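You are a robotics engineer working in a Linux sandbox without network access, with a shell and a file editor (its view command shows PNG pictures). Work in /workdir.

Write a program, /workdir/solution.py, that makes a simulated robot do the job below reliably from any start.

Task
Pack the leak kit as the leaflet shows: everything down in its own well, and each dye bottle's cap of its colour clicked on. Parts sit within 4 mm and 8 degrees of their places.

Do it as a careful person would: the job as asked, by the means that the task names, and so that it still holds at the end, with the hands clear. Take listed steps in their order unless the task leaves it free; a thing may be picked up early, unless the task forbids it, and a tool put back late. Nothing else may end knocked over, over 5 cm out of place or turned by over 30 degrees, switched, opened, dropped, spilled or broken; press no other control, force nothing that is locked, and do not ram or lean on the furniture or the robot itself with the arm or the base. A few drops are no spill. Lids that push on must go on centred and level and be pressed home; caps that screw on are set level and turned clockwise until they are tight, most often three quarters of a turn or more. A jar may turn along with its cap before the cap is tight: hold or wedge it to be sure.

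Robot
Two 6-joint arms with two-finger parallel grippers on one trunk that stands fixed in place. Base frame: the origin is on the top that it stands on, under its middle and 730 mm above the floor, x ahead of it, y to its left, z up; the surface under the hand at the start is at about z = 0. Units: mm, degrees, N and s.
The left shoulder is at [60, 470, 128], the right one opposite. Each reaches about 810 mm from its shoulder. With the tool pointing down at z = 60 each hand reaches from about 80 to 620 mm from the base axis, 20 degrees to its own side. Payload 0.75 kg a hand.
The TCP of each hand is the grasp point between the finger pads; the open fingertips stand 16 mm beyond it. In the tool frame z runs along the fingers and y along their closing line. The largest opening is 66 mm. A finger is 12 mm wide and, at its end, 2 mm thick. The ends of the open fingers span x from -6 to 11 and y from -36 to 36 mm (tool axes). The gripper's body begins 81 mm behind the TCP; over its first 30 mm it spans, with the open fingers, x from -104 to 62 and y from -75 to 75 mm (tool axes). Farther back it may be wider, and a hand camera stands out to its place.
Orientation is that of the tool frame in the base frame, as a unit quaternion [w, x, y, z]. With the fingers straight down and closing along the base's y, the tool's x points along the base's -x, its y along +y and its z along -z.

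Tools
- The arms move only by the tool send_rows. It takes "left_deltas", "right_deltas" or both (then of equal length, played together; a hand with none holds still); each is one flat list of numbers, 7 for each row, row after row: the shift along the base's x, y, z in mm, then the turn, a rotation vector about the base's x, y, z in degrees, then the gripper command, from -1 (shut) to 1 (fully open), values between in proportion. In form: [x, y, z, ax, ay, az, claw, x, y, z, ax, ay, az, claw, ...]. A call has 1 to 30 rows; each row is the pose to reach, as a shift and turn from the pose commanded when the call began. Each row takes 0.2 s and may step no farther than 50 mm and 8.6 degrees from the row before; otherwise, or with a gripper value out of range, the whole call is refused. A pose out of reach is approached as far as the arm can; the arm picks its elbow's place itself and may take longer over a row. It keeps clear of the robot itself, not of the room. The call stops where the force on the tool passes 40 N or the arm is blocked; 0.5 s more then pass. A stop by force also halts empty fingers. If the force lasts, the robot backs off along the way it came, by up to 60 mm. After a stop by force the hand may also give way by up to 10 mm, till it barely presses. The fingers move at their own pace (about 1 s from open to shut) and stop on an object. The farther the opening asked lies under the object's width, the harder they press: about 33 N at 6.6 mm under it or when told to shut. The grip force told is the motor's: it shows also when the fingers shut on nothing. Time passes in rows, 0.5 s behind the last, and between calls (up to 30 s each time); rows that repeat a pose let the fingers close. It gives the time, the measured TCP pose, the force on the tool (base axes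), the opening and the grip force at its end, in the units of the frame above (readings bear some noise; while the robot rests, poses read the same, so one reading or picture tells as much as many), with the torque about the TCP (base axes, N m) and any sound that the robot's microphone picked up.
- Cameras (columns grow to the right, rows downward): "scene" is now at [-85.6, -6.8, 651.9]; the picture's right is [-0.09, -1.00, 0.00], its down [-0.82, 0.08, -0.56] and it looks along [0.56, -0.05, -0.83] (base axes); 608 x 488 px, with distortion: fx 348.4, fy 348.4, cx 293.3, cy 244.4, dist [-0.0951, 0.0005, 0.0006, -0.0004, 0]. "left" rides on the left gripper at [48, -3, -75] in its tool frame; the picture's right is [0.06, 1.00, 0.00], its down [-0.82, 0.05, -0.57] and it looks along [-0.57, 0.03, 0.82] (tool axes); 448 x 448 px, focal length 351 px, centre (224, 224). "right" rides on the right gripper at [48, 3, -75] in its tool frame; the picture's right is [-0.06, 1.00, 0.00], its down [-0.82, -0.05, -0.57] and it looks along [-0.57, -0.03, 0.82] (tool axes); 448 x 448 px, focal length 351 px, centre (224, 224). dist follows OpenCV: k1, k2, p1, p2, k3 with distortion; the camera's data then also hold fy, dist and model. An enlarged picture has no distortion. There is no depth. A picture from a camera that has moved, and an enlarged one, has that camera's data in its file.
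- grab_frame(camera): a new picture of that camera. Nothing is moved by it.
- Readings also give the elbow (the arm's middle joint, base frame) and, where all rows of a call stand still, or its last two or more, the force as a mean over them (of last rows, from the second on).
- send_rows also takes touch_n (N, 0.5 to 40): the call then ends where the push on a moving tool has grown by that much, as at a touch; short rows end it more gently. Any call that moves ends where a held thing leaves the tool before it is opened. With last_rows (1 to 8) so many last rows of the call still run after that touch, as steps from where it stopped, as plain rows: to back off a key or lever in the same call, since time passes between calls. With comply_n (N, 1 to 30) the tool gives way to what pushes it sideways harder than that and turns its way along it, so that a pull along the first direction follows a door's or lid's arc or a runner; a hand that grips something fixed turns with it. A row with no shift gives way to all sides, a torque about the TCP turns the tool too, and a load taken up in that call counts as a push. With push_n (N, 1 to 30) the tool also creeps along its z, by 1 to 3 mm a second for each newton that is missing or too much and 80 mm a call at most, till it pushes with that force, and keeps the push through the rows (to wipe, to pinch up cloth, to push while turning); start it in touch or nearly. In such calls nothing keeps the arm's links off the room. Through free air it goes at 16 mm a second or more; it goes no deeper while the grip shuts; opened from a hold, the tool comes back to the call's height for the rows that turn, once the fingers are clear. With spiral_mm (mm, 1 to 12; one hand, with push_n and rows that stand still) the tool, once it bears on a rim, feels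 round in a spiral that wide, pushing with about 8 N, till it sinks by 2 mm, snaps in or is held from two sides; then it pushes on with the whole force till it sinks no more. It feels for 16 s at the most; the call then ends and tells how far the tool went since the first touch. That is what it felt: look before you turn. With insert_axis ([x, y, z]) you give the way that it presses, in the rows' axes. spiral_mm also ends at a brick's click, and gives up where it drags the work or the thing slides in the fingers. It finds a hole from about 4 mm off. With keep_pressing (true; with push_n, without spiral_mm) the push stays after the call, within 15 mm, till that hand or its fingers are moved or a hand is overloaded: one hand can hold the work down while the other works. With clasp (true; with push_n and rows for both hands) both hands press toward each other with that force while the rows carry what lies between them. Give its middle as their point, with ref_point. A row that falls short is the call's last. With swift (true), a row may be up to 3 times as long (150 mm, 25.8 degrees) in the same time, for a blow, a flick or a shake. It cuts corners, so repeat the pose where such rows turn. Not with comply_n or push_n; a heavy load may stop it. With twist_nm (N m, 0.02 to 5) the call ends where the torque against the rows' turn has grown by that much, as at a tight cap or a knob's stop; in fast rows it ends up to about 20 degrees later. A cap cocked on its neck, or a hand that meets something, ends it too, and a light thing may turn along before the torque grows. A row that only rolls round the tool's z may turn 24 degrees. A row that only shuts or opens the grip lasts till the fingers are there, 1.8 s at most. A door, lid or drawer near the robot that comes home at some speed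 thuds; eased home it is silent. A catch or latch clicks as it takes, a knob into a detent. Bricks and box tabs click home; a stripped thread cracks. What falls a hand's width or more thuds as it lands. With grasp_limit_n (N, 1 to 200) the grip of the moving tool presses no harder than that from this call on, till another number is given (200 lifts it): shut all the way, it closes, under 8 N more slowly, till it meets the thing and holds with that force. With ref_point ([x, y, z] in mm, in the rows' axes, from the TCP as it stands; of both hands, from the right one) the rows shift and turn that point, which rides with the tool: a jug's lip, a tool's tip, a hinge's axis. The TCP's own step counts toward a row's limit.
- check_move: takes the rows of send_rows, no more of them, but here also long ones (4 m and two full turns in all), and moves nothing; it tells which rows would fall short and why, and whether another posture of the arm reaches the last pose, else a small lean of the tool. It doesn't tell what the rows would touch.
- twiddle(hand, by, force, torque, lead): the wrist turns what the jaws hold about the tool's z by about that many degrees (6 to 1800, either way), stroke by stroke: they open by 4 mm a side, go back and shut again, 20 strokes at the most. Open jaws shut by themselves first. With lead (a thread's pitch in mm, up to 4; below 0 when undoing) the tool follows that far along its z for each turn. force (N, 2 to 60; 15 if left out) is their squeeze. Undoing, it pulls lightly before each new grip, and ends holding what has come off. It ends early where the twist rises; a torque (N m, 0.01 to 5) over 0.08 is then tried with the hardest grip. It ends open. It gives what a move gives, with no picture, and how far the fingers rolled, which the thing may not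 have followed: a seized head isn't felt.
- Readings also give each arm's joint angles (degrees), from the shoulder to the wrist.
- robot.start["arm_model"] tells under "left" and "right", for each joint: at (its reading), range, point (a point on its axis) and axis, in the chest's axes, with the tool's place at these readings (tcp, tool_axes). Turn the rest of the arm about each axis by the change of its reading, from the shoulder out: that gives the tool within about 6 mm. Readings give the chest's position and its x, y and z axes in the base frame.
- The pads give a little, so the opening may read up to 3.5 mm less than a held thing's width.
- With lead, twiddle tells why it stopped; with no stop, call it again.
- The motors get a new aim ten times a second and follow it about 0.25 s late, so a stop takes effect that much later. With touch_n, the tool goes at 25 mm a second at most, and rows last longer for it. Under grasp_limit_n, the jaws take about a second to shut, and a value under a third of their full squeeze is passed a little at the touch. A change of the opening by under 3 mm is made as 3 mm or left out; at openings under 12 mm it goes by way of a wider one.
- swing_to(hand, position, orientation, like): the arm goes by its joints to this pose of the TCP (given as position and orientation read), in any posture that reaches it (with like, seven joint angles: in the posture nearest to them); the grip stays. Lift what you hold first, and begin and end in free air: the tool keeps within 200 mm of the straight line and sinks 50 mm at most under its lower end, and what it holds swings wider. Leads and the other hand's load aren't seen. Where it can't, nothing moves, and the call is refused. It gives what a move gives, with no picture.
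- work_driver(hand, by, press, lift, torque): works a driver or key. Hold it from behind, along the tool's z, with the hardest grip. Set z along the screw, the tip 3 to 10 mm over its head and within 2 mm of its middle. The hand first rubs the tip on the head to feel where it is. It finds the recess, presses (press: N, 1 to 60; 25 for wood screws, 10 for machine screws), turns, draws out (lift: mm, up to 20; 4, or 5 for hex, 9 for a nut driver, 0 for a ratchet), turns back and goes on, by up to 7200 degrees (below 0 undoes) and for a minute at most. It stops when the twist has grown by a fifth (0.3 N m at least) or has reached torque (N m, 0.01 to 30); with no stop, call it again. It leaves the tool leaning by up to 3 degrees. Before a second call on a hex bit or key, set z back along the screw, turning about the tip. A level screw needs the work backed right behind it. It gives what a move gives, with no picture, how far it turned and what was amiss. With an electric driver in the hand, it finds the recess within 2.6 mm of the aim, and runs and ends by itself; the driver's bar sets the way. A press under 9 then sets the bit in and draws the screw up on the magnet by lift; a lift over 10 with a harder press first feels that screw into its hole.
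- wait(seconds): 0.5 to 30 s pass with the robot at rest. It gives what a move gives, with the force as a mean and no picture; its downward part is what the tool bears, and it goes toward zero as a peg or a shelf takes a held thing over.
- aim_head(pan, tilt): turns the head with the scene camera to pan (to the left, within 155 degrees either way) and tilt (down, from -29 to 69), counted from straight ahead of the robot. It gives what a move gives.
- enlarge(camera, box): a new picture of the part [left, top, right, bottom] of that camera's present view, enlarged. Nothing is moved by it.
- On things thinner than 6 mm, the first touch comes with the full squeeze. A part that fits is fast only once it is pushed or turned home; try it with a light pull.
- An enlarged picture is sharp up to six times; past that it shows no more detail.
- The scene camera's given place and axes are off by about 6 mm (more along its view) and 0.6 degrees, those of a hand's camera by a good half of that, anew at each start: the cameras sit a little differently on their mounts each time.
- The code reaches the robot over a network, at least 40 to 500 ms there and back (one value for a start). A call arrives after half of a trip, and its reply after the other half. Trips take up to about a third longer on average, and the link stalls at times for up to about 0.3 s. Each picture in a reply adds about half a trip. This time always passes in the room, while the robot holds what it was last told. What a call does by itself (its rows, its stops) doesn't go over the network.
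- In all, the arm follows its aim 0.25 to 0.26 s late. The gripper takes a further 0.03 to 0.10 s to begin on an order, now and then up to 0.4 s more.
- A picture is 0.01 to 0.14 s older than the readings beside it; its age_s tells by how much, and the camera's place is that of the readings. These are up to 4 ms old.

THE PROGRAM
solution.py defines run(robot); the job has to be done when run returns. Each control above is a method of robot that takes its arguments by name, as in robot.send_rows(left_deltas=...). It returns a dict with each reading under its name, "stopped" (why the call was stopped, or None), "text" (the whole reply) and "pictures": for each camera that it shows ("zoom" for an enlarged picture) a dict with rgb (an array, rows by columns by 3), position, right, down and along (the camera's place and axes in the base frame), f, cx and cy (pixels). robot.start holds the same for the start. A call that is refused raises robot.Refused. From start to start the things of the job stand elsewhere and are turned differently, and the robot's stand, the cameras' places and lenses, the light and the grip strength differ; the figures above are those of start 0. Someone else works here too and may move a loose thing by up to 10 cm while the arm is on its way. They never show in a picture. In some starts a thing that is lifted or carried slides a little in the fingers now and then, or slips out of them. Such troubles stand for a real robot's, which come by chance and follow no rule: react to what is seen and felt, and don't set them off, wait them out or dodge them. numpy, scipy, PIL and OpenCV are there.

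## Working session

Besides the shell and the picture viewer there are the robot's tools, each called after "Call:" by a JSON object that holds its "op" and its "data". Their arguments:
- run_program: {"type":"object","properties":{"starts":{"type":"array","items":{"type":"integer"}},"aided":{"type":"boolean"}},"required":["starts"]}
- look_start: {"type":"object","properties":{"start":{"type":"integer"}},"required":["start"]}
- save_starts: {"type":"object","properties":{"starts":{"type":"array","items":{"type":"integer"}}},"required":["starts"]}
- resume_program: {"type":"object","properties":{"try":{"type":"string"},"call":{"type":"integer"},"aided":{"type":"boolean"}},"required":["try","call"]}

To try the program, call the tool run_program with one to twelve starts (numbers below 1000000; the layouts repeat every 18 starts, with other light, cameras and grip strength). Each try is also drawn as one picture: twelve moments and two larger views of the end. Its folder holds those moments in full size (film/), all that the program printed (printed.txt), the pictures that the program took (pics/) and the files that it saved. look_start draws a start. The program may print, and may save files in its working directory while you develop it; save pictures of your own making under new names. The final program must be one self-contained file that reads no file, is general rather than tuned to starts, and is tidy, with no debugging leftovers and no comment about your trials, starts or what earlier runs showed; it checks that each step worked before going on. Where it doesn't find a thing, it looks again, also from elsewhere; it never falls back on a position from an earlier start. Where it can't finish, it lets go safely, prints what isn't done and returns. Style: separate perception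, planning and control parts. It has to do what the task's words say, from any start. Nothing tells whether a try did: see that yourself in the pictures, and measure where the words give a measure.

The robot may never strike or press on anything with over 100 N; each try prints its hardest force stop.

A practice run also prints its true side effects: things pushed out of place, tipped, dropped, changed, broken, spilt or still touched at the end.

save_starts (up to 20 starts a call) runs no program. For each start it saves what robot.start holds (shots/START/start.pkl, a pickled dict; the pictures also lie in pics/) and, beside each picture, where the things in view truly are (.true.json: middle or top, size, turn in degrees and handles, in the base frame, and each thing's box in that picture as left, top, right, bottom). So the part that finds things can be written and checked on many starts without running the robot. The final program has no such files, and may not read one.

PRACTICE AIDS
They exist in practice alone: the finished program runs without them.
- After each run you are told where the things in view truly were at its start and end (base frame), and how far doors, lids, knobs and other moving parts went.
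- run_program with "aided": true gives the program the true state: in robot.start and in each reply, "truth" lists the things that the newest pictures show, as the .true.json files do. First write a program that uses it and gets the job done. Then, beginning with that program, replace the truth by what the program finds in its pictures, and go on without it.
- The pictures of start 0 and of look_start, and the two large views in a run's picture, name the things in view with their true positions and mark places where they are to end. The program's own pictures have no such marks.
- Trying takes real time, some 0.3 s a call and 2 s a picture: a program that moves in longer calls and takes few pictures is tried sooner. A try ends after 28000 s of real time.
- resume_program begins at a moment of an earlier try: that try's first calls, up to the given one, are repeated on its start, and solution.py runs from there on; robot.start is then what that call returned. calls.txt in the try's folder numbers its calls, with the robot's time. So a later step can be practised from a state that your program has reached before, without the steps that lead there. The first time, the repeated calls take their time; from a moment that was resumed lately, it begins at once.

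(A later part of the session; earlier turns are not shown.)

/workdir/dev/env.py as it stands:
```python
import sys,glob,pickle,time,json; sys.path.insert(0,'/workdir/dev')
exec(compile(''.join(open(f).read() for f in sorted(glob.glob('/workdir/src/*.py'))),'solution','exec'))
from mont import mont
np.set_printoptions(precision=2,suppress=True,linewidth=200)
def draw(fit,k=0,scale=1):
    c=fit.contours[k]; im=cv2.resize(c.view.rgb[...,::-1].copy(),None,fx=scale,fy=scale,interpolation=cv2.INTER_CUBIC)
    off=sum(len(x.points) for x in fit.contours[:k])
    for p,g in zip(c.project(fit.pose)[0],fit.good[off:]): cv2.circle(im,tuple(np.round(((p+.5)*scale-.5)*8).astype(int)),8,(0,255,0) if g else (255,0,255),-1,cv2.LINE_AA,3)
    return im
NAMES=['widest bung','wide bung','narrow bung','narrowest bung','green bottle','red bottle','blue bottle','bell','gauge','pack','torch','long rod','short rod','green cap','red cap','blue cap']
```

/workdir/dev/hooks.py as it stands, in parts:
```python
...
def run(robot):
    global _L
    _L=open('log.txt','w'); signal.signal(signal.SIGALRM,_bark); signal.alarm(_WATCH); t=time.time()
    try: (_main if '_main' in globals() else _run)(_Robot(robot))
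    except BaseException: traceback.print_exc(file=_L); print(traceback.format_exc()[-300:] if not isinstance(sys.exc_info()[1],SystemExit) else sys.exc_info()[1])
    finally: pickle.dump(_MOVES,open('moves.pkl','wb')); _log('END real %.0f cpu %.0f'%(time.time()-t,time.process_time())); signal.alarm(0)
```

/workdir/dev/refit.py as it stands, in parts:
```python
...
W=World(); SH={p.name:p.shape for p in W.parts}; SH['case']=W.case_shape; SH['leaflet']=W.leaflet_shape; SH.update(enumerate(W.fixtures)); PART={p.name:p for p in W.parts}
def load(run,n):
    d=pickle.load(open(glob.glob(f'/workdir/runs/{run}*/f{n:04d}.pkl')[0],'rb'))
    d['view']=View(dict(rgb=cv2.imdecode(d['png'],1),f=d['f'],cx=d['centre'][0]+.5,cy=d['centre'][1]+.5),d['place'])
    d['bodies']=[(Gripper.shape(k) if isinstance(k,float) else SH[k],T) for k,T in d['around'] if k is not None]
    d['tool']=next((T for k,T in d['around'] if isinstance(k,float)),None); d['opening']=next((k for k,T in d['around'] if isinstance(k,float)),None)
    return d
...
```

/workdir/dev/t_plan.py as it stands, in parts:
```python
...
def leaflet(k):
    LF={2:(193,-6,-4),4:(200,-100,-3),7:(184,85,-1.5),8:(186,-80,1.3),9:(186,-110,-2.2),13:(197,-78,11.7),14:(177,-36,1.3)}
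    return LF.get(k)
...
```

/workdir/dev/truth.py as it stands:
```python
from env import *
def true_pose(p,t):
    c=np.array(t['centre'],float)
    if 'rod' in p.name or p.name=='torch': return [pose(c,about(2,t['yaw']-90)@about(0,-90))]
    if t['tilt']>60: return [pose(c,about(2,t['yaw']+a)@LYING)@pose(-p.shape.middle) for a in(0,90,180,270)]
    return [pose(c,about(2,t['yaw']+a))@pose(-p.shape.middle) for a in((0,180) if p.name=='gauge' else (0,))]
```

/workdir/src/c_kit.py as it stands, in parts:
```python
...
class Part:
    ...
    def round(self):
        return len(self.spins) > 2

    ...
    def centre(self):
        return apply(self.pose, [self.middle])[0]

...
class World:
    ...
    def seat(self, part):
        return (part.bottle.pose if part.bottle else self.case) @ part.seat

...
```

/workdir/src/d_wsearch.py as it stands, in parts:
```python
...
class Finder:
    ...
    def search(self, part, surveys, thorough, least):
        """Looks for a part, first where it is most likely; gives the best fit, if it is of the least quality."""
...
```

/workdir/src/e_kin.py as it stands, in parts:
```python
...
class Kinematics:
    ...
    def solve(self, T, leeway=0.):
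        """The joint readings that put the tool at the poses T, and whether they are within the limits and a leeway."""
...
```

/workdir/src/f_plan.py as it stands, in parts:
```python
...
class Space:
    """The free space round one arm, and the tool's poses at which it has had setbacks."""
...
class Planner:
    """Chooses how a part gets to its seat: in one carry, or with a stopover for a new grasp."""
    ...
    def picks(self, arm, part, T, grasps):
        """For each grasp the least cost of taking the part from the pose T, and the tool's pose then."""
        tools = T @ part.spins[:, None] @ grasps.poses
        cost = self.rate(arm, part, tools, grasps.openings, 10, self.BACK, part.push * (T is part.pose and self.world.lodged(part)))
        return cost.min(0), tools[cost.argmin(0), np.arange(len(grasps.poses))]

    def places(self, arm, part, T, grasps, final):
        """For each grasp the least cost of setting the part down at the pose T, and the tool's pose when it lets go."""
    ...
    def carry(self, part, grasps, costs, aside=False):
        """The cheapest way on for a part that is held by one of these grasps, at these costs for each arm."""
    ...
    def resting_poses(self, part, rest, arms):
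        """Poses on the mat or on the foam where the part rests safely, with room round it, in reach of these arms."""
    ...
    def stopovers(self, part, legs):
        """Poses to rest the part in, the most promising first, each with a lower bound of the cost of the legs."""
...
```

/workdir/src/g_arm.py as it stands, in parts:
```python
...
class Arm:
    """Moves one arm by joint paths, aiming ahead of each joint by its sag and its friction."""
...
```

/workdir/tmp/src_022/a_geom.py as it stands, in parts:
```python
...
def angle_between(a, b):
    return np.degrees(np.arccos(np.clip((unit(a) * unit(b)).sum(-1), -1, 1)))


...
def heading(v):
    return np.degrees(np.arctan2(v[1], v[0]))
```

```bash
cd /workdir && cat dev/lg.sh; cat dev/hooks.py | head -120; grep -n -i "gauge" runs/024_start21/log.txt | cut -c1-200 | head -50
```

```text
#!/bin/bash
# lg.sh RUN [from] [to] : headline log ; lg.sh RUN from to all : all lines
f=/workdir/runs/$1/log.txt
if [ -n "$4" ]; then awk -v a=${2:-0} -v b=${3:-99999} '$2~/^#/ && $1>=a && $1<=b' $f | cut -c1-${W:-130}
else awk -v a=${2:-0} -v b=${3:-99999} '$2~/^#/ && $1>=a && $1<=b' $f | grep -vE '^\s*[0-9]+ #[0-9]+ +(fit|case|held|line|lower|sink|grip|press|taken|calibrated|route [0-9]) ' | sed 's/ q \[.*//; s/  */ /g; s/^ //; s/\[ /[/g' | cut -c1-${W:-130}; fi


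# ---------------- dev hooks ----------------
import sys,signal,pickle,time,os,traceback,functools
np.set_printoptions(precision=1,suppress=True,linewidth=250)
_L=None; _S=dict(t=0,n=0,calls=0,truth=None); _MOVES=[]
def _log(*a):
    print('%4.0f #%d'%(_S['t'],_S['calls']),*[('%.2f'%x if isinstance(x,float) else x) for x in a],file=_L,flush=True)
def _bark(*a): raise SystemExit('watchdog')
def _draw(fit,tag,k=0):
    _S['n']+=1; v=fit.views[k]; im=v.rgb[...,::-1].copy()
    if fit.expected and any(c.view is v for c in fit.contours):
        c=[c for c in fit.contours if c.view is v][0]
        for p,g in zip(c.project(fit.pose)[0],fit.good[0 if c is fit.contours[0] else len(fit.contours[0].points):]): cv2.circle(im,tuple(np.round(p*8).astype(int).tolist()),8,(0,255,0) if g else (255,0,255),-1,cv2.LINE_AA,3)
    cv2.putText(im,'%d %s %.2f'%(_S['n'],tag,fit.quality),(3,14),0,.5,(255,255,255),1,cv2.LINE_AA)
    W=_S['world']; names={id(p.shape):p.name for p in W.parts}; names.update({id(p.capped):p.name+'ped' for p in W.parts if p.capped}); names[id(W.case_shape)]='case'; names[id(W.leaflet_shape)]='leaflet'; names.update({id(f):k for k,f in enumerate(W.fixtures)})
    pickle.dump(dict(tag=tag,png=cv2.imencode('.png',v.rgb)[1],f=v.f,centre=v.centre,place=v.place,shape=names.get(id(fit.shape)) or fit.shape._name,squash=getattr(fit.shape,'_squash',None),pose=fit.pose,pivot=fit.pivot,args=fit._args,truth=_S['truth'],case=W.case,
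        around=[(names.get(id(s),getattr(s,'_opening',None)),T) for s,T in fit.around+v.screens()]),open('f%04d.pkl'%_S['n'],'wb'))
    cv2.imwrite('d%04d.jpg'%_S['n'],im,[1,80]); return 'd%d q%.2f/%d'%(_S['n'],fit.quality,fit.expected)
class _Robot:
    def __init__(s,r): s.r=r; s.start=r.start; s.Refused=r.Refused
    def __getattr__(s,k):
        def f(**a):
            out=getattr(s.r,k)(**a); _S['calls']+=1; _S['t']=out.get('time_s',_S['t'])
            if out.get('stopped'): _log('STOPPED',out['stopped'])
            for line in out['text'].split('\n'):
                if any(w in line.lower() for w in('sound','click','thud','heard')) and k!='enlarge': _log('SOUND',line[:200])
            if k=='grab_frame': _S['pic']=out['pictures'][a['camera']]
            if out.get('truth'): _S['truth']=out['truth']
            return out
        return f
def _wrap(cls,name,after=None,before=None):
    old=getattr(cls,name)
    @functools.wraps(old)
    def new(s,*a,**k):
        t=time.process_time(); pre=before(s,*a,**k) if before else None
        r=old(s,*a,**k); _S['dt']=time.process_time()-t
        if after: after(s,r,pre,*a,**k)
        return r
    setattr(cls,name,new)
def _true(part):
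    ts=[t for t in _S['truth'] or [] if t['name'].split()[-1]==part.name.split()[-1]]
    if not ts or part.pose is None: return ''
    t=min(ts,key=lambda t:np.linalg.norm(t['centre']-part.centre())); return 'TRUE %s tilt %s yaw %s'%(np.array(t['centre'])-apply(part.pose,[part.shape.middle])[0],t['tilt'],t['yaw'])
_wrap(World,'__init__',lambda s,*a:_S.update(world=s))
_wrap(Fit,'__init__',lambda s,r,_,views,shape,guess,around,spread,reach=4.,*a,**k:setattr(s,'_args',(guess,spread,reach)))
_gs=Gripper.shape.__func__
def _gshape(c,o): r=_gs(c,o); r._opening=float(o); return r
Gripper.shape=classmethod(_gshape)
_sq=Part.squashed
def _squashed(s,hold,share): r=_sq(s,hold,share); r._name=s.name; r._squash=(hold,share); return r
Part.squashed=_squashed
_old_best=best_fit
def best_fit(view,part,guess,around,spread,reach):
    f=_old_best(view,part,guess,around,spread,reach); _log('   fit',part.name,_draw(f,part.name),difference(f.pose@pose(part.middle),part.nearest(guess,f.pose)@pose(part.middle))); return f
_old_rw=right_way_round
def right_way_round(fit,refit):
    f=_old_rw(fit,refit)
    if f is not fit: _log('FLIP',_draw(fit,'before'))
    return f
_wrap(Hand,'see_case',lambda s,f,_,v,p,d:_log('   case',_draw(f,'case'),difference(f.pose@pose(f.pivot),s.world.case@pose(f.pivot))))
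_wrap(Hand,'see_held',lambda s,f,_,v,g,sp,r:_log('   held',_draw(f,'held'),difference(inverse(s.arm.tool())@f.pose@pose(f.pivot),s.hold@pose(f.pivot)),'w',s.arm.width(),'sq' if hasattr(f.shape,'_squash') else ''))
def _drift(s,*a):
    d=np.array(_S['pic']['position'])-(s.read_pose()@s.kin.mount)[:3,3]
    if np.abs(d).max()>2.5: _log('DRIFT',d)
_wrap(Arm,'look',_drift)
def _miss(s,g,p): return difference(g@pose(p),s.kin.tool(s.kin.heaved(s.joints(),-s.height(g,p),p))@pose(p))
_wrap(Arm,'line_up',lambda s,r,n,g,p,*a:_log('   line',n[1][[0,1,3,4,5]],'->',_miss(s,g,p)[[0,1,3,4,5]],'h%.0f'%s.height(g,p),_S['calls']-n[0]),lambda s,g,p,*a:(_S['calls'],_miss(s,g,p)))
_wrap(Arm,'lower',lambda s,r,n,g,p,*a:_log('   lower',difference(s.tool()@pose(p),g@pose(p)),_S['calls']-n),lambda s,*a:_S['calls'])
_wrap(Arm,'sink',lambda s,r,n,g,p,*a:_log('   sink',difference(s.tool()@pose(p),g@pose(p))))
_wrap(Arm,'stray',lambda s,r,_,g:_log('   stray',r[[0,1,3,4,5]],'h%.1f'%s.height(g,Gripper.TIP),'F',np.array(s.value('contact_force')).round().astype(int)))
def _blocked(s,r,_,*a):
    if not r:
        _log('BLOCKED',s.part.name,_true(s.part)); _S['blk']=_S.get('blk',0)+1
        if _S['blk']>globals().get('_BLK',14): raise SystemExit('too many blocks')
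_wrap(Hand,'insert',_blocked)
_wrap(Hand,'calibrate',lambda s,r,_,*a:_log('calibrated',s.arm.name,len(s.kin.sightings),s.kin.errors))
_wrap(Hand,'grasp',lambda s,r,_,p,*a:_log('  taken',r,_true(p)),lambda s,p,T,g:_log('TAKE',p.name,s.arm.name,p.centre(),'tilt %.0f'%angle_between(T[:3,2],-Z),'w',float(g.widths),'q',s.kin.solve(T)[0]))
_wrap(Hand,'set_down',None,lambda s,m:_log('SET',s.part.name,'final' if m.final else m.target[:3,3],'cost',float(m.cost),'tilt %.0f'%angle_between(m.tool[:3,2],-Z),'lift %.1f'%(m.tool@s.hold-m.target)[2,3],'q',s.kin.solve(m.tool)[0]))
_wrap(Arm,'play',lambda s,r,pre,aims,**k:_MOVES.append(dict(h=s.name,call=_S['calls'],q0=pre[0],a0=pre[1],q=s.joints(),a=s.aim,n=len(aims),way=s.way)),lambda s,*a,**k:(s.joints(),s.aim))
_wrap(Arm,'grip',lambda s,r,_,o,*a:_log('   grip',float(o),'->',s.width(),s.value('grip_force')))
_wrap(Space,'route',lambda s,r,_,*a,**k:_log('   route',None if r is None else float(r[1].min()),_S['dt']) if r is None or r[1].min()<5 or _S['dt']>1.5 else 0)
_wrap(Planner,'first_move',lambda s,r,_,p:_log('   plan',p.name,r is not None,_S['dt']) if _S['dt']>1.5 or r is None else 0)
_wrap(Planner,'makeshift_move',lambda s,r,_,p:_log('MAKESHIFT',p.name,r and (r[0],rotvec(r[2].skews),s.spaces[r[0]].gaps(s.spaces[r[0]].kin.solve(r[1])[0][None],r[2].openings,[p.shape])),_S['dt']))
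_wrap(Finder,'review',lambda s,r,_,*a:_log('GONE',[p.name for p in r]) if r else 0)
_wrap(Finder,'inventory',lambda s,r,_,*a:_log('FOUND',[(p.name,p.centre().round().tolist()) for p in r] if len(r)<8 else len(r),'missing',[p.name for p in s.world.missing()],_S['dt']))
_wrap(Packer,'judge',lambda s,r,_,h,p:_log("PACKED" if p.packed else 'LEFT',p.name,None if p.pose is None else s.world.offset(p),_true(p)))
_wrap(Fit,'__init__',lambda s,r,_,views,*a,**k:_log('   both',_draw(s,'near'),_draw(s,'far',1),difference(s.pose@pose(s.pivot),s._args[0]@pose(s.pivot))) if len(views)>1 else 0)
_wrap(Finder,'search_near',lambda s,r,_,p,v:_log('NEAR',p.name,r and _draw(r,'near')))
_wrap(Hand,'overlook',None,lambda s,p:_log('OVERLOOK',p.name))
_wrap(Hand,'see_capped',lambda s,r,_,c,v:_log('   capped',r))
_wrap(Hand,'press_on',None,lambda s:_log('PRESS ON',s.part.name))
_wrap(Finder,'audit',lambda s,r,pre,*a:_log('AUDIT',[p.name for p in pre if not p.packed]),lambda s,*a:[p for p in s.world.parts if p.packed])
_wrap(Finder,'follow_case',lambda s,r,c,*a:_log('CASE MOVED',difference(s.world.case,c)) if c is not s.world.case else 0,lambda s,*a:s.world.case)
def _init(s,*a):
    _log('SETBACK',*a); Exception.__init__(s,*a); _S['set']=_S.get('set',0)+1
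    if _S['set']>globals().get('_MOST',8): raise SystemExit('too many setbacks')
Setback.__init__=_init
_run=run
def run(robot):
    global _L
    _L=open('log.txt','w'); signal.signal(signal.SIGALRM,_bark); signal.alarm(_WATCH); t=time.time()
    try: (_main if '_main' in globals() else _run)(_Robot(robot))
    except BaseException: traceback.print_exc(file=_L); print(traceback.format_exc()[-300:] if not isinstance(sys.exc_info()[1],SystemExit) else sys.exc_info()[1])
    finally: pickle.dump(_MOVES,open('moves.pkl','wb')); _log('END real %.0f cpu %.0f'%(time.time()-t,time.process_time())); signal.alarm(0)
14:   9 #24    fit gauge d13 q0.80/343 [ 0.3 -0.   0.1  0.   0.2  0.3]
228: 404 #301 TAKE gauge right [ 590.5 -221.2   24.7] tilt 40 w 51.20 q [ 36.1  49.5  56.8 -36.7  75.3  99.9]
229: 410 #304    fit gauge d112 q0.75/362 [-0.8 -1.   1.  -0.2 -0.3  0.3]
230: 412 #306    fit gauge d113 q0.75/342 [-0.3  0.4  0.4  0.   0.1 -0.2]
236: 422 #315 SET gauge [ 542.5 -309.3   12. ] cost 27.22 tilt 41 lift 0.0 q [   1.3   29.7   95.8   56.    53.1 -102.3]
246: 443 #331    fit gauge d120 q0.68/324 [-0.5 -0.1  0.9  0.6 -0.9 -2.1]
247: 443 #331    fit gauge d121 q0.76/343 [ 0.   0.8  0.8 -0.3 -0.1 -1.5]
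248: 443 #331 LEFT gauge [  50.7 -428.2  -14.1   -0.3   -0.    28.4] TRUE [-3.8 -4.9 -0.4] tilt 0 yaw 119.0
249: 443 #334 TAKE gauge right [ 542.5 -308.5   25.4] tilt 40 w 51.20 q [  1.8  28.3  96.2  54.9  52.2 -99.3]
250: 447 #337    fit gauge d122 q0.50/339 [-0.5  0.4  0.7  1.1  0.  -1.5]
251: 447 #337    fit gauge d123 q0.66/333 [-1.2 -2.4  3.2  0.6 -1.7 -2.1]
252: 448 #339    fit gauge d124 q0.70/355 [-0.1  0.2 -0.6 -0.3  0.4 -0.3]
258: 456 #346 SET gauge [ 542.5 -309.3   12. ] cost 27.05 tilt 42 lift 0.0 q [ 27.   22.3 108.6 -57.4  32.1  95.3]
271: 475 #361    fit gauge d134 q0.78/336 [ 2.  -0.8  1.5 -0.1  0.   3.3]
272: 475 #361 LEFT gauge [  52.6 -429.8  -13.4   -0.1    0.   -56.7] TRUE [-4.4 -5.4 -1. ] tilt 0 yaw 33.0
273: 475 #364 TAKE gauge right [ 544.5 -310.1   26.1] tilt 40 w 51.20 q [ 25.2  21.1 109.  -52.3  28.4  86.8]
274: 479 #367    fit gauge d135 q0.78/355 [ 0.2  0.4  0.3 -0.1  0.  -0. ]
275: 480 #369    fit gauge d136 q0.76/359 [-0.3 -0.1  0.   0.   0.  -0. ]
281: 487 #375 SET gauge [ 542.5 -309.3   12. ] cost 26.77 tilt 40 lift 0.0 q [ 26.2  22.2 107.8 -52.5  31.4  90.6]
290: 497 #385    fit gauge d143 q0.81/339 [ 2.5 -0.8  1.7  0.1 -0.  -0.2]
291: 497 #385 LEFT gauge [  53.1 -429.8  -13.2    0.1    0.   -60.2] TRUE [-4.3 -5.8 -1.3] tilt 0 yaw 30.0
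292: 497 #388 TAKE gauge right [ 545.  -310.1   26.3] tilt 40 w 51.20 q [ 26.1  21.8 107.7 -51.8  31.4  89.5]
293: 500 #391    fit gauge d144 q0.75/354 [-0.1  0.1 -0.1 -0.1  0.1  0.1]
294: 502 #393    fit gauge d145 q0.76/355 [-0.1  0.2  0.   0.1 -0.  -0.1]
300: 510 #400 SET gauge [ 542.5 -309.3   12. ] cost 26.83 tilt 40 lift 0.0 q [ 26.2  22.1 108.3 -53.3  30.9  91.1]
309: 520 #410    fit gauge d152 q0.81/339 [ 2.4  1.2  1.6 -0.  -0.1  0.5]
310: 520 #410 LEFT gauge [  53.  -427.8  -13.3    0.    -0.1  -59.5] TRUE [-4.1 -5.9 -1.2] tilt 0 yaw 30.0
311: 520 #413 TAKE gauge right [ 544.8 -308.2   26.2] tilt 40 w 51.20 q [ 26.2  21.8 107.8 -52.1  31.   89.3]
312: 524 #416    fit gauge d153 q0.79/354 [-0.2  0.  -0.1 -0.1  0.1 -0.3]
313: 525 #418    fit gauge d154 q0.74/360 [-0.2  0.1  0.2  0.   0.  -0. ]
319: 532 #424 SET gauge [ 542.5 -309.3   12. ] cost 26.81 tilt 40 lift -0.0 q [ 26.3  22.1 108.1 -53.2  31.3  91.1]
328: 542 #434    fit gauge d161 q0.83/342 [ 1.9 -0.6  1.8  0.   0.1  0. ]
329: 542 #434 LEFT gauge [  52.5 -429.6  -13.1   -0.1    0.1  -60. ] TRUE [-3.7 -6.  -1.3] tilt 0 yaw 30.0
330: 542 #437 TAKE gauge right [ 544.4 -309.9   26.4] tilt 40 w 51.20 q [ 26.   21.7 107.8 -51.6  31.3  89.1]
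331: 545 #440    fit gauge d162 q0.78/356 [ 0.1 -0.1 -0.2 -0.1  0.  -0.1]
332: 547 #442    fit gauge d163 q0.77/358 [ 0.3  0.  -0.1  0.1 -0.2  0.3]
338: 554 #448 SET gauge [ 542.5 -309.3   12. ] cost 26.84 tilt 40 lift 0.0 q [ 26.1  22.1 108.3 -53.5  30.8  90.8]
351: 565 #460    fit gauge d173 q0.81/342 [ 1.3  0.2  1.5  0.  -0.1 -0.1]
352: 565 #460 LEFT gauge [  51.9 -428.7  -13.4    0.1   -0.1  -60.1] TRUE [-5.  -5.9 -1.1] tilt 0 yaw 30.0
353: 565 #463 TAKE gauge right [ 543.7 -309.1   26.1] tilt 40 w 51.20 q [ 26.3  21.7 107.9 -52.2  31.4  89.9]
354: 568 #466    fit gauge d174 q0.81/355 [-0.3  0.   0.2 -0.1  0.1 -0.3]
355: 570 #468    fit gauge d175 q0.80/352 [-0.4 -0.1 -0.   0.1 -0.   0.1]
361: 577 #474 SET gauge [ 542.5 -309.3   12. ] cost 26.81 tilt 40 lift 0.0 q [ 26.1  22.1 108.1 -53.4  31.   91.2]
370: 586 #484    fit gauge d182 q0.83/340 [ 1.3 -0.   1.8  0.   0.1  0.4]
371: 586 #484 LEFT gauge [  51.9 -429.   -13.1   -0.     0.1  -59.6] TRUE [-4.  -5.7 -1.4] tilt 0 yaw 30.0
703:1100 #910    plan gauge False 0.32
704:1100 #910 MAKESHIFT gauge ('right', array([ 0.,  0., -0.]), array([17.9])) 3.53
705:1100 #910 TAKE gauge right [ 543.8 -309.3   26.4] tilt 0 w 51.20 q [15.8 34.9 73.6  5.  71.5 18.6]
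706:1110 #913    fit gauge d346 q0.84/392 [-0.7  0.3 -0.  -0.1  0.3 -0. ]
707:1112 #915    fit gauge d347 q0.82/381 [ 0.1  0.1 -0.  -0.1 -0.1  0. ]
```

```bash
cd /workdir && cat dev/t_plan.py; cat src/e_kin.py
```

```text
from env import *
from truth import true_pose
class Rob: pass
def leaflet(k):
    LF={2:(193,-6,-4),4:(200,-100,-3),7:(184,85,-1.5),8:(186,-80,1.3),9:(186,-110,-2.2),13:(197,-78,11.7),14:(177,-36,1.3)}
    return LF.get(k)
def world(k):
    r=Rob(); r.start=pickle.load(open(f'/workdir/shots/{k}/start.pkl','rb'))
    T=[t for t in json.load(open(f'/workdir/shots/{k}/pics/000_scene.true.json'))['things'] if 'leaf' not in t['name']]
    if len(T)<16: T=[t for t in pickle.load(open(f'/workdir/runs/010_start{k}/log.pkl','rb'))[1]['truth'] if 'leaf' not in t['name']]
    if len(T)<16: print(k,[t['name'] for t in T])
    W=World(); tr=dict(zip(NAMES,T)); rod=tr['long rod']['centre']; W.case=pose([rod[0]-172,rod[1]-15,42])
    pic=r.start['pictures']['scene']; K=np.array([[pic['f'],0,pic['cx']-.5],[0,pic['f'],pic['cy']-.5],[0,0,1]])
    pic=dict(pic,rgb=cv2.undistort(pic['rgb'],K,np.array(pic['dist'],float)))
    class Ov:
        fix=np.eye(4)
        def look(s,c,r): v=View(pic); v.place=s.fix@v.place; return v
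    F=Finder(W,Ov()); F.find_leaflet(.3)
    for p in W.parts:
        t=tr.get(p.name,dict(centre=[W.case[0,3]+130,W.case[1,3],22],tilt=90,yaw=0)); P=true_pose(p,t)
        p.pose=P[0] if t['tilt']<60 or len(P)==1 else P[(k+len(p.name))%4]
        if len(P)!=1 or t['tilt']<60: p.pose=shifted(p.pose,max(0,W.level(p.pose[:2,3])-apply(p.pose,p.skin)[:,2].min())*Z)
    arms={h:Arm(r,h) for h in('left','right')}
    return W,arms
if __name__=='__main__':
  for k in [int(a) for a in sys.argv[1:]] or range(18):
    W,arms=world(k); P=Planner(W,{h:Space(W,a.kin) for h,a in arms.items()}); t0=time.time(); out=[]; L=P
    for p in W.parts:
        s=p.name.replace('bottle','b').replace(' bung','').replace(' cap','c').replace(' rod','')+':'; worst=0
        for n in range(3):
            p.steady.add(p.present_rest()); f=P.first_move(p); rough=f is None
            if rough: f=L.makeshift_move(p); s+="~"
            if f is None: s+='NOPICK'; worst=99; break
            h,T,g=f; G=Grasps((inverse(p.pose)@T@inverse(g.skews))[None],g.widths[None],np.zeros(1))
            c=P.rate(h,p,T[None],g.openings,10,60,least=-9)[0]; s+='%s%d/%.0f'%(h[0],angle_between(T[:3,2],-Z),c)
            m=L.carry(p,G,{h:np.zeros(1)})
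            if not np.isfinite(m.cost): m=L.carry(p,G,{h:np.zeros(1)},True); s+='?'
            if not np.isfinite(m.cost): s+='NOPLACE'; worst=99; break
            worst=max(worst,c,m.cost); s+='-%d'%angle_between(m.tool[:3,2],-Z)
            if m.final: s+='/%.0f'%m.cost; break
            p.pose=m.target; s+='%s>'%('F' if apply(m.target,p.skin)[:,2].min()>30 else 'M')+('u>' if 'cap' in p.name and m.target[2,2]>.9 else '')
        p.pose=W.seat(p)
        if worst>13 or '~' in s or n>1: out.append(s)
    print(k,' '.join(out),'%.0fs'%(time.time()-t0),flush=True)


# ======================================================================================
# Kinematics, and their calibration against what the hand's camera sees
# ======================================================================================

SHOULDER = np.eye(6)[1]


class Kinematics:
    """One arm: as its readings tell it (nominal), and as it truly stands (tool, camera).

    The true arm differs by an offset in each joint, and by the seats of the shoulder and of the camera. What is
    still wrong at the place where the hand works is taken up by fix.
    """

    LOW, HIGH = np.array([-100, -70, 21, -105, 14, -171]), np.array([100, 68.5, 150, 105, 122, 171])
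    LEEWAY = np.array([1, 1, 3, 3, 2, 1.4])
    STIFFNESS = np.array([43, 265, 227, 10, 37, 10.4])  # N m / rad
    DOUBT = np.r_[np.full(6, 2.), 8, 8, 8, .6, .6, .6, 3.5, 3.5, 3.5, .4, .4, .4]
    FLANGE = np.array([[0, 0, 1], [0, 1, 0], [-1, 0, 0.]])

    def __init__(self, model, chest, mount):
        points = np.array(model['point']) + chest
        self.shoulder, self.side, self.mount = points[1], np.sign(points[1, 1]), mount
        upper = points[3] - points[1]
        self.upper, self.fore = np.linalg.norm(upper), np.linalg.norm(points[5] - points[3])
        self.hand = np.linalg.norm(np.array(model['tcp']) + chest - points[5])
        self.crook = angle_between(upper, Z) * np.sign(upper[:2] @ (points[5] - points[3])[:2]) - model['at'][1]
        self.errors, self.covariance, self.sightings = np.zeros(18), np.diag(self.DOUBT ** 2), []
        self.fix = np.eye(4)

    def nominal(self, q):
        """The tool's pose, the elbow and the wrist."""
        q = np.asarray(q, float)
        waist = about(2, -self.side * q[..., 0])
        elbow = self.shoulder + (waist @ about(1, q[..., 1] + self.crook))[..., 2] * self.upper
        fore = waist @ about(1, q[..., 1] + q[..., 2] - 90)
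        wrist = elbow + fore[..., 0] * self.fore
        turn = (fore @ about(0, -self.side * q[..., 3]) @ about(1, q[..., 4]) @ about(0, -self.side * q[..., 5])
                @ self.FLANGE)
        return pose(wrist + turn[..., 2] * self.hand, turn), elbow, wrist

    def stand(self, errors):
        return self.fix @ pose(self.shoulder) @ twist(errors[6:12]) @ pose(-self.shoulder)

    def tool(self, q, errors=None):
        errors = self.errors if errors is None else errors
        return self.stand(errors) @ self.nominal(q + errors[:6])[0]

    def limbs(self, q):
        """The tool's pose, the elbow and the wrist as they truly stand, for an array of postures."""
        stand, (T, elbow, wrist) = self.stand(self.errors), self.nominal(q + self.errors[:6])
        return stand @ T, apply(stand, elbow), apply(stand, wrist)

    def lens(self, errors=None):
        """The camera's pose in the tool frame."""
        return self.mount @ twist((self.errors if errors is None else errors)[12:])

    def solve(self, T, leeway=0.):
        """The joint readings that put the tool at the poses T, and whether they are within the limits and a leeway."""
        T = inverse(self.stand(self.errors)) @ T
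        wrist = T[..., :3, 3] - T[..., :3, 2] * self.hand - self.shoulder
        far, out = np.linalg.norm(wrist, axis=-1), np.hypot(wrist[..., 0], wrist[..., 1])
        cosine = (self.upper ** 2 + far ** 2 - self.fore ** 2) / (2 * self.upper * far)
        lean = np.arctan2(out, wrist[..., 2]) - np.arccos(np.clip(cosine, -1, 1))
        pitch = np.degrees(np.arctan2(self.upper * np.cos(lean) - wrist[..., 2], out - self.upper * np.sin(lean)))
        bearing, lift = np.degrees(np.arctan2(wrist[..., 1], wrist[..., 0])), np.degrees(lean) - self.crook
        m = np.swapaxes(about(2, bearing) @ about(1, pitch), -1, -2) @ T[..., :3, :3] @ self.FLANGE.T
        rolls = -self.side * np.degrees([np.arctan2(m[..., 1, 0], -m[..., 2, 0]), np.arctan2(m[..., 0, 1], m[..., 0, 2])])
        q = np.stack([-self.side * bearing, lift, pitch + 90 - lift, rolls[0],
                      np.degrees(np.arccos(np.clip(m[..., 0, 0], -1, 1))), rolls[1]], -1) - self.errors[:6]
        return q, (cosine < 1) & ((q > self.LOW - leeway * self.LEEWAY) & (q < self.HIGH + leeway * self.LEEWAY)).all(-1)

    def heaved(self, q, rise, point=(0, 0, 0)):
        """The postures after the shoulder alone has raised a point of the tool."""
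        out = np.linalg.norm((self.tool(q) @ pose(point))[..., :2, 3] - self.shoulder[:2], axis=-1)
        return q - np.multiply.outer(np.degrees(rise / out), SHOULDER)

    def parking(self):
        """A posture out of the way of the work and of the scene camera."""
        return self.solve(pose([300, self.side * 600, 240], about(2, self.side * 28) @ DOWN))[0]

    def jacobian(self, q, point=(0, 0, 0)):
        """Shift and turn of a point of the tool for a degree of each joint."""
        return difference(self.nominal(q + .01 * np.eye(6))[0] @ pose(point), self.nominal(q)[0] @ pose(point)).T / .01

    def give(self, q, point):
        """How far beyond the joints to aim for each newton that a point of the tool is to press down with, and how far
        the point would then go if nothing held it."""
        places = (self.nominal(q[..., None, :] + .01 * np.eye(7, 6))[0] @ pose(point))[..., :3, 3]
        slope = (places[..., :6, :] - places[..., 6:, :]) / .01
        turns = -np.degrees(np.degrees(slope[..., 2]) / 1000 / self.STIFFNESS)
        return turns, (turns[..., None] * slope).sum(-2)

    def doubt(self, q, point):
        """The covariance of the shift and turn by which things at a point are seen wrong from a posture."""
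        lever = pose(apply(inverse(self.tool(q) @ self.lens()), [point])[0])
        poses = np.array([self.tool(q, errors) @ self.lens(errors) @ lever for errors in self.errors + .01 * np.eye(19, 18)])
        slope = difference(poses[:-1], poses[-1]).T / .01
        return slope @ self.covariance @ slope.T + np.diag([.8, .8, .8, .2, .2, .2]) ** 2

    def learn(self, q, seen, about_point, covariance):
        """Refits the errors, given one more true camera pose with the covariance of its shift and turn about a point."""
        floor = np.diag([.3, .3, .3, .08, .08, .08]) ** 2
        lever = pose(apply(inverse(seen), [about_point])[0])
        self.sightings.append((q, seen @ lever, lever, np.linalg.cholesky(np.linalg.inv(covariance + floor)).T))
        joints, targets, levers, weights = (np.array(a) for a in zip(*self.sightings))

        def misfit(errors):
            return (weights @ difference(self.tool(joints, errors) @ self.lens(errors) @ levers, targets)[..., None])[..., 0]

        trust = np.ones(len(joints))
        for _ in range(4):
            now = misfit(self.errors)
            slope = np.stack([(misfit(self.errors + .01 * e) - now) / .01 for e in np.eye(18)], -1)
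            normal = np.einsum('n,nki,nkj->ij', trust, slope, slope) + np.diag(self.DOUBT ** -2)
            pull = np.einsum('n,nki,nk->i', trust, slope, now) + self.errors / self.DOUBT ** 2
            self.errors = self.errors - np.linalg.solve(normal, pull)
            trust = 1 / (1 + (misfit(self.errors) ** 2).sum(1) / 40)
        self.covariance = np.linalg.inv(normal)
```

```bash
cd /workdir && grep -n "calibrated" runs/024_start21/log.txt | cut -c1-250; cat dev/refit.py; sed -n 703,760p runs/024_start21/log.txt | grep -vE '^\s*[0-9]+ #[0-9]+ +(fit|case|held|line|lower|sink|grip|press|taken|stray) ' | cut -c1-170
```

```text
25:  61 #45 calibrated left 7 [ 0.2  0.2 -0.1 -0.6 -1.2 -3.6 -0.4  7.   4.  -0.   0.1 -0.   0.3 -0.6 -7.5 -0.2 -0.1  0.1]
33: 103 #63 calibrated right 7 [  1.2   0.1  -0.1  -4.6  -0.2  -2.    2.6  11.1   4.3  -0.3   0.1   0.1   1.2  -0.9 -10.3   0.2   0.1  -0. ]
from env import *
W=World(); SH={p.name:p.shape for p in W.parts}; SH['case']=W.case_shape; SH['leaflet']=W.leaflet_shape; SH.update(enumerate(W.fixtures)); PART={p.name:p for p in W.parts}
def load(run,n):
    d=pickle.load(open(glob.glob(f'/workdir/runs/{run}*/f{n:04d}.pkl')[0],'rb'))
    d['view']=View(dict(rgb=cv2.imdecode(d['png'],1),f=d['f'],cx=d['centre'][0]+.5,cy=d['centre'][1]+.5),d['place'])
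    d['bodies']=[(Gripper.shape(k) if isinstance(k,float) else SH[k],T) for k,T in d['around'] if k is not None]
    d['tool']=next((T for k,T in d['around'] if isinstance(k,float)),None); d['opening']=next((k for k,T in d['around'] if isinstance(k,float)),None)
    return d
def every(run): return sorted(int(f[-8:-4]) for f in glob.glob(f'/workdir/runs/{run}*/f*.pkl'))
def crop(view,im,centre,mm,size=400,scale=1):
    c=view.project(centre)*scale; h=mm*view.f/np.linalg.norm(centre-view.eye)*scale; s=size/2/h
    return cv2.warpAffine(im,np.array([[s,0,size/2-s*c[0]],[0,s,size/2-s*c[1]]]),(size,size),flags=cv2.INTER_CUBIC)
def tile(ims,cols=4):
    ims=list(ims)+[ims[0]*0]*(-len(ims)%cols); cv2.imwrite('/workdir/tmp/m.png',np.vstack([np.hstack(ims[k:k+cols]) for k in range(0,len(ims),cols)]))
def truth_of(d):
    p=PART[d['shape']]; c=apply(d['pose'],[p.shape.middle])[0]
    return min([t for t in d['truth'] if t['name'].split()[-1]==p.name.split()[-1]],key=lambda t:np.linalg.norm(t['centre']-c))
def index(*runs):
    out=[]
    for r in runs:
        for n in every(r):
            d=pickle.load(open(glob.glob(f'/workdir/runs/{r}*/f{n:04d}.pkl')[0],'rb'))
            out.append((r,n,d['shape'],d['tag'],any(isinstance(k,float) for k,T in d['around']),d['args'][2]))
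    return out
1100 #910    plan gauge False 0.32
1100 #910 MAKESHIFT gauge ('right', array([ 0.,  0., -0.]), array([17.9])) 3.53
1100 #910 TAKE gauge right [ 543.8 -309.3   26.4] tilt 0 w 51.20 q [15.8 34.9 73.6  5.  71.5 18.6]
1119 #921 SET gauge [ 454.5 -287.3   12. ] cost 37.01 tilt 1 lift 0.0 q [ 22.4  20.9  97.8   5.1  60.7 -64.6]
1132 #931 LEFT gauge [ -37.7 -405.7  -13.2   -0.2   -0.1   29.6] TRUE [-4.3 -6.2 -1.3] tilt 0 yaw 120.0
1132 #934    plan gauge False 0.31
1132 #934 MAKESHIFT gauge ('right', array([-0.1,  0. ,  0. ]), array([17.9])) 4.77
1132 #934 TAKE gauge right [ 454.1 -286.1   26.3] tilt 0 w 51.20 q [ 23.   21.1  97.2   4.6  61.6 -78.3]
1149 #945 SET gauge [ 454.5 -287.3   12. ] cost 37.01 tilt 0 lift 0.0 q [ 22.7  21.2  97.6   4.4  61.1 -79. ]
1161 #958 LEFT gauge [ -36.7 -406.7  -13.3   -0.2   -0.1   30.1] TRUE [-4.2 -6.3 -1.1] tilt 0 yaw 120.0
1161 #961    plan gauge False 0.32
1161 #961 MAKESHIFT gauge ('right', array([0.2, 0. , 0. ]), array([17.8])) 5.89
1161 #961 TAKE gauge right [ 455.2 -287.    26.2] tilt 0 w 51.20 q [ 22.1  21.   97.3   4.7  61.7 115.3]
1184 #973 SET gauge [ 454.5 -287.3   12. ] cost 37.01 tilt 1 lift 0.0 q [ 22.3  21.2  97.7   5.5  61.1 -94.9]
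```

```bash
cd /workdir && grep -E "(TAKE|SET|PACKED|LEFT) gauge" runs/023_start3/log.txt | cut -c1-170; cat > dev/state.py <<'EOF'
from refit import *
import re
class Rob: pass
def state(run,n,upto=None):
    """world + arms as at saved fit n of a run"""
    d=load(run,n); k=int(run.split('start')[1])%18
    r=Rob(); r.start=pickle.load(open(f'/workdir/shots/{k}/start.pkl','rb')); arms={h:Arm(r,h) for h in('left','right')}
    for l in open(f'/workdir/runs/{run}/log.txt'):
        m=re.search(r'calibrated (\w+) \d+ \[(.*)\]',l)
        if m: arms[m[1]].kin.errors=np.array(m[2].split(),float)
    W.case=d['case']
    for p in W.parts: p.pose=None
    for key,T in d['around']+[(d['shape'],d['pose'])]:
        if key=='leaflet': W.leaflet=T
        if isinstance(key,str) and key in PART: PART[key].pose=T
    return d,arms,Planner(W,{h:Space(W,a.kin) for h,a in arms.items()})
EOF
cat > dev/v.py <<'EOF'
from state import *
d,arms,P=state('024_start21',112); p=PART['gauge']
print(W.case[:3,3],W.leaflet[:3,3],heading(W.leaflet[:3,0]),W.seat(p)[:3,3]); print([(q.name,q.centre().round()) for q in W.parts if q.pose is not None])
for h in arms:
    c,T=P.places(h,p,W.seat(p),p.grasps,True); k=np.argsort(c)[:5]; print(h,np.isfinite(c).sum(),len(c),c[k],[round(float(angle_between(T[i][:3,2],-Z))) for i in k]); print(arms[h].kin.solve(T[k])[0])
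    c,T=P.picks(h,p,p.pose,p.grasps); print(' picks',np.isfinite(c).sum(),c.min())
rp=P.resting_poses(p,p.rests[0],[['right'],['left']]); print(rp[::12,:3,3].round())
EOF
cd dev && timeout 300 python3 v.py
```

```text
 430 #308 TAKE gauge right [ 592.3 -226.5   24.7] tilt 40 w 51.20 q [ 36.1  49.4  56.8 -36.6  75.2 100.2]
 452 #324 SET gauge final cost 14.81 tilt 40 lift 10.0 q [54.1 59.3 32.7 -4.2 49.  17. ]
 519 #387 TAKE gauge left [496.8 -46.3  54.4] tilt 50 w 51.20 q [ 38.   55.8  44.9  50.1  60.  108.7]
 557 #391 TAKE gauge right [507.8 -42.6  52. ] tilt 27 w 51.20 q [39.7 38.2 67.3 14.1 48.6  4.4]
 568 #402 TAKE gauge left [496.9 -46.3  54.4] tilt 50 w 51.20 q [ 40.9  47.2  61.1  49.1  42.1 116.4]
 583 #405 TAKE gauge left [508.2 -39.8  56.9] tilt 45 w 51.20 q [ 41.5  47.3  57.9  37.4  43.1 126.3]
 607 #425 TAKE gauge left [508.7 -42.1  55.8] tilt 44 w 51.20 q [ 41.8  48.8  54.1  35.4  45.4 -50.8]
 617 #428 TAKE gauge left [507.7 -43.4  43.6] tilt 50 w 51.20 q [ 38.5  53.8  50.3  50.4  52.2 -73. ]
[488.36  86.67  42.  ] [207.37  75.58   0.75] 2.744513841572302 [491.85 119.67  26.9 ]
[('widest bung', array([428., -30.,  50.])), ('wide bung', array([428.,  35.,  50.])), ('narrow bung', array([427.,  93.,  51.])), ('narrowest bung', array([426., 140.,  50.])), ('pack', array([492., 210.,  44.])), ('gauge', array([ 590., -222.,   26.])), ('bell', array([ 684., -325.,   38.])), ('long rod', array([662., 102.,  26.])), ('short rod', array([662., 257.,  26.])), ('torch', array([661., -53.,  32.])), ('blue bottle', array([322., 354.,  36.])), ('red bottle', array([ 447., -218.,   48.])), ('green bottle', array([678., 405.,  48.])), ('blue cap', array([617.,   5.,  22.])), ('red cap', array([494., 406.,  22.])), ('green cap', array([ 508., -222.,   22.]))]
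left 66 340 [2.78 2.97 2.97 2.97 2.97] [0, 10, 10, 10, 10]
[[ 39.3   46.66  48.98   0.54  85.38 163.12]
 [ 37.9   38.08  65.42   4.56  68.28 160.47]
 [ 36.94  39.24  63.34   7.07  70.64 143.9 ]
 [ 35.42  45.94  51.01  10.59  83.2   97.92]
 [ 36.18  40.96  60.2    8.95  74.06 127.94]]
 picks 0 inf
right 2 340 [14.73 15.26   inf   inf   inf] [40, 40, 90, 90, 90]
[[ 54.02  59.61  32.37  -4.14  48.72  15.8 ]
 [ 50.65  59.26  33.06  11.7   48.08  -8.91]
 [ 96.08  58.31  83.07 184.6   90.2    2.  ]
 [ 96.08  58.31  83.07 184.6   90.2    2.  ]
 [ 96.08  58.31  83.07 184.6   90.2    2.  ]]
 picks 66 0.08285076169710572
[[ 516.  -11.   42.]
 [ 516.   31.   42.]
 [ 388. -133.   12.]
 [ 530.   66.   42.]
 [ 432. -133.   12.]
 [ 498.   65.   42.]
 [ 558.   80.   42.]
 [ 537.   94.   42.]
 [ 410. -155.   12.]
 [ 388. -177.   12.]
 [ 542. -133.   12.]
 [ 586. -155.   12.]
 [ 498. -155.   12.]
 [ 608. -177.   12.]
 [ 410.  329.   12.]
 [ 388. -287.   12.]
 [ 388.  307.   12.]
 [ 564. -177.   12.]
 [ 410. -309.   12.]
 [ 454.  329.   12.]
 [ 432.  307.   12.]
 [ 630. -199.   12.]
 [ 586. -199.   12.]
 [ 652. -177.   12.]]
```

```bash
cd /workdir && cat > dev/v.py <<'EOF'
from state import *
d,arms,P=state('024_start21',112); p=PART['gauge']
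lasts={h:P.places(h,p,W.seat(p),p.grasps,True)[0]+p.grasps.costs for h in arms}
first=P.picks('right',p,p.pose,p.grasps)[0]+p.grasps.costs
rp=P.resting_poses(p,p.rests[0],[['right'],['left']]); ok=np.flatnonzero(np.isfinite(first)); ok2=np.flatnonzero(np.isfinite(lasts['left']))
for i in range(0,len(rp),12):
    row=[]
    for T in rp[i:i+12]:
        a=(P.places('right',p,T,p.grasps[ok],False)[0]+first[ok]).min(); b=(P.picks('left',p,T,p.grasps[ok2])[0]+lasts['left'][ok2]).min(); row.append((a+b,a,b))
    print(T[:3,3].round(),np.array(min(row)).round(1),np.array(row).min(0)[1:].round(1))
t=time.time(); print([(T[:3,3].round().tolist(),round(heading(T[:3,0])),round(b,1)) for T,b in P.stopovers(p,[(p.grasps,{'right':first}),(p.grasps,lasts)])])
m=P.carry(p,p.grasps,{'right':first}); print(m.cost,m.target[:3,3],m.final)
EOF
cd dev && timeout 500 python3 v.py
```

```text
[516. -11.  42.] [6.4 0.7 5.7] [0.6 5.7]
[516.  31.  42.] [5.8 1.2 4.6] [1.2 4.6]
[ 388. -133.   12.] [inf 0.2 inf] [0.2 inf]
[530.  66.  42.] [5.9 2.2 3.7] [2.1 3.7]
[ 432. -133.   12.] [inf 0.2 inf] [0.2 inf]
[498.  65.  42.] [5.5 1.7 3.7] [1.7 3.7]
[558.  80.  42.] [12.7  8.8  3.9] [8.8 3.9]
[537.  94.  42.] [9.7 5.9 3.7] [5.9 3.7]
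[ 410. -155.   12.] [inf 0.2 inf] [0.2 inf]
[ 388. -177.   12.] [inf 0.2 inf] [0.2 inf]
[ 542. -133.   12.] [inf 0.2 inf] [0.2 inf]
[ 586. -155.   12.] [inf 0.2 inf] [0.2 inf]
[ 498. -155.   12.] [inf 0.2 inf] [0.2 inf]
[ 608. -177.   12.] [inf 0.3 inf] [0.3 inf]
[410. 329.  12.] [inf inf 2.8] [inf 2.8]
[ 388. -287.   12.] [inf 0.2 inf] [0.2 inf]
[388. 307.  12.] [inf inf 2.8] [inf 2.8]
[ 564. -177.   12.] [inf 0.2 inf] [0.2 inf]
[ 410. -309.   12.] [inf 0.2 inf] [0.2 inf]
[454. 329.  12.] [inf inf 2.8] [inf 2.8]
[432. 307.  12.] [inf inf 2.8] [inf 2.8]
[ 630. -199.   12.] [inf 0.6 inf] [0.6 inf]
[ 586. -199.   12.] [inf 0.2 inf] [0.2 inf]
[ 652. -177.   12.] [inf 0.9 inf] [0.9 inf]
[([388.0, -155.0, 12.0], 120, np.float64(12.4)), ([410.0, -133.0, 12.0], 120, np.float64(12.4)), ([410.0, -133.0, 12.0], 180, np.float64(12.4)), ([388.0, -155.0, 12.0], 180, np.float64(12.4)), ([388.0, -155.0, 12.0], 150, np.float64(13.9)), ([410.0, -133.0, 12.0], 150, np.float64(14.6)), ([388.0, -155.0, 12.0], 30, np.float64(17.8)), ([410.0, -309.0, 12.0], -60, np.float64(17.8)), ([542.0, -309.0, 12.0], 30, np.float64(17.8)), ([542.0, -309.0, 12.0], 0, np.float64(17.8)), ([388.0, -155.0, 12.0], -30, np.float64(17.8)), ([410.0, -133.0, 12.0], 30, np.float64(17.8)), ([542.0, -309.0, 12.0], -30, np.float64(17.8)), ([388.0, -155.0, 12.0], -150, np.float64(17.8)), ([388.0, -155.0, 12.0], 0, np.float64(17.8)), ([410.0, -309.0, 12.0], -30, np.float64(17.8)), ([608.0, -287.0, 12.0], 30, np.float64(17.8)), ([410.0, -133.0, 12.0], 60, np.float64(17.8)), ([608.0, -287.0, 12.0], 0, np.float64(17.8)), ([564.0, -287.0, 12.0], 90, np.float64(17.8)), ([388.0, -287.0, 12.0], 0, np.float64(17.8)), ([388.0, -287.0, 12.0], -30, np.float64(17.8)), ([542.0, -133.0, 12.0], 30, np.float64(17.8)), ([586.0, -309.0, 12.0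], 0, np.float64(17.8)), ([586.0, -265.0, 12.0], 30, np.float64(17.8)), ([432.0, -287.0, 12.0], 30, np.float64(17.8)), ([498.0, -309.0, 12.0], 120, np.float64(17.8)), ([608.0, -243.0, 12.0], 30, np.float64(17.8)), ([410.0, -309.0, 12.0], -150, np.float64(17.8)), ([454.0, -309.0, 12.0], 150, np.float64(17.8)), ([498.0, -155.0, 12.0], 150, np.float64(17.8)), ([542.0, -309.0, 12.0], 150, np.float64(17.8)), ([586.0, -221.0, 12.0], 90, np.float64(17.8)), ([564.0, -155.0, 12.0], 60, np.float64(18.0)), ([630.0, -221.0, 12.0], 0, np.float64(18.2)), ([608.0, -243.0, 12.0], 90, np.float64(18.2)), ([630.0, -177.0, 12.0], 90, np.float64(18.2)), ([586.0, -309.0, 12.0], 150, np.float64(18.2)), ([564.0, -155.0, 12.0], 150, np.float64(18.2)), ([630.0, -177.0, 12.0], 30, np.float64(18.3)), ([388.0, -287.0, 12.0], -90, np.float64(18.3)), ([652.0, -199.0, 12.0], 60, np.float64(18.5)), ([608.0, -243.0, 12.0], -30, np.float64(19.0)), ([432.0, -287.0, 12.0], -90, np.float64(19.2)), ([410.0, -133.0, 12.0], -150, np.float64(19.5)), ([388.0, -287.0, 12.0], -120, np.float64(20.2)), ([388.0, -287.0, 12.0], 60, np.float64(24.8))]
17.251083462663615 [491.85 119.67  26.9 ] True
```

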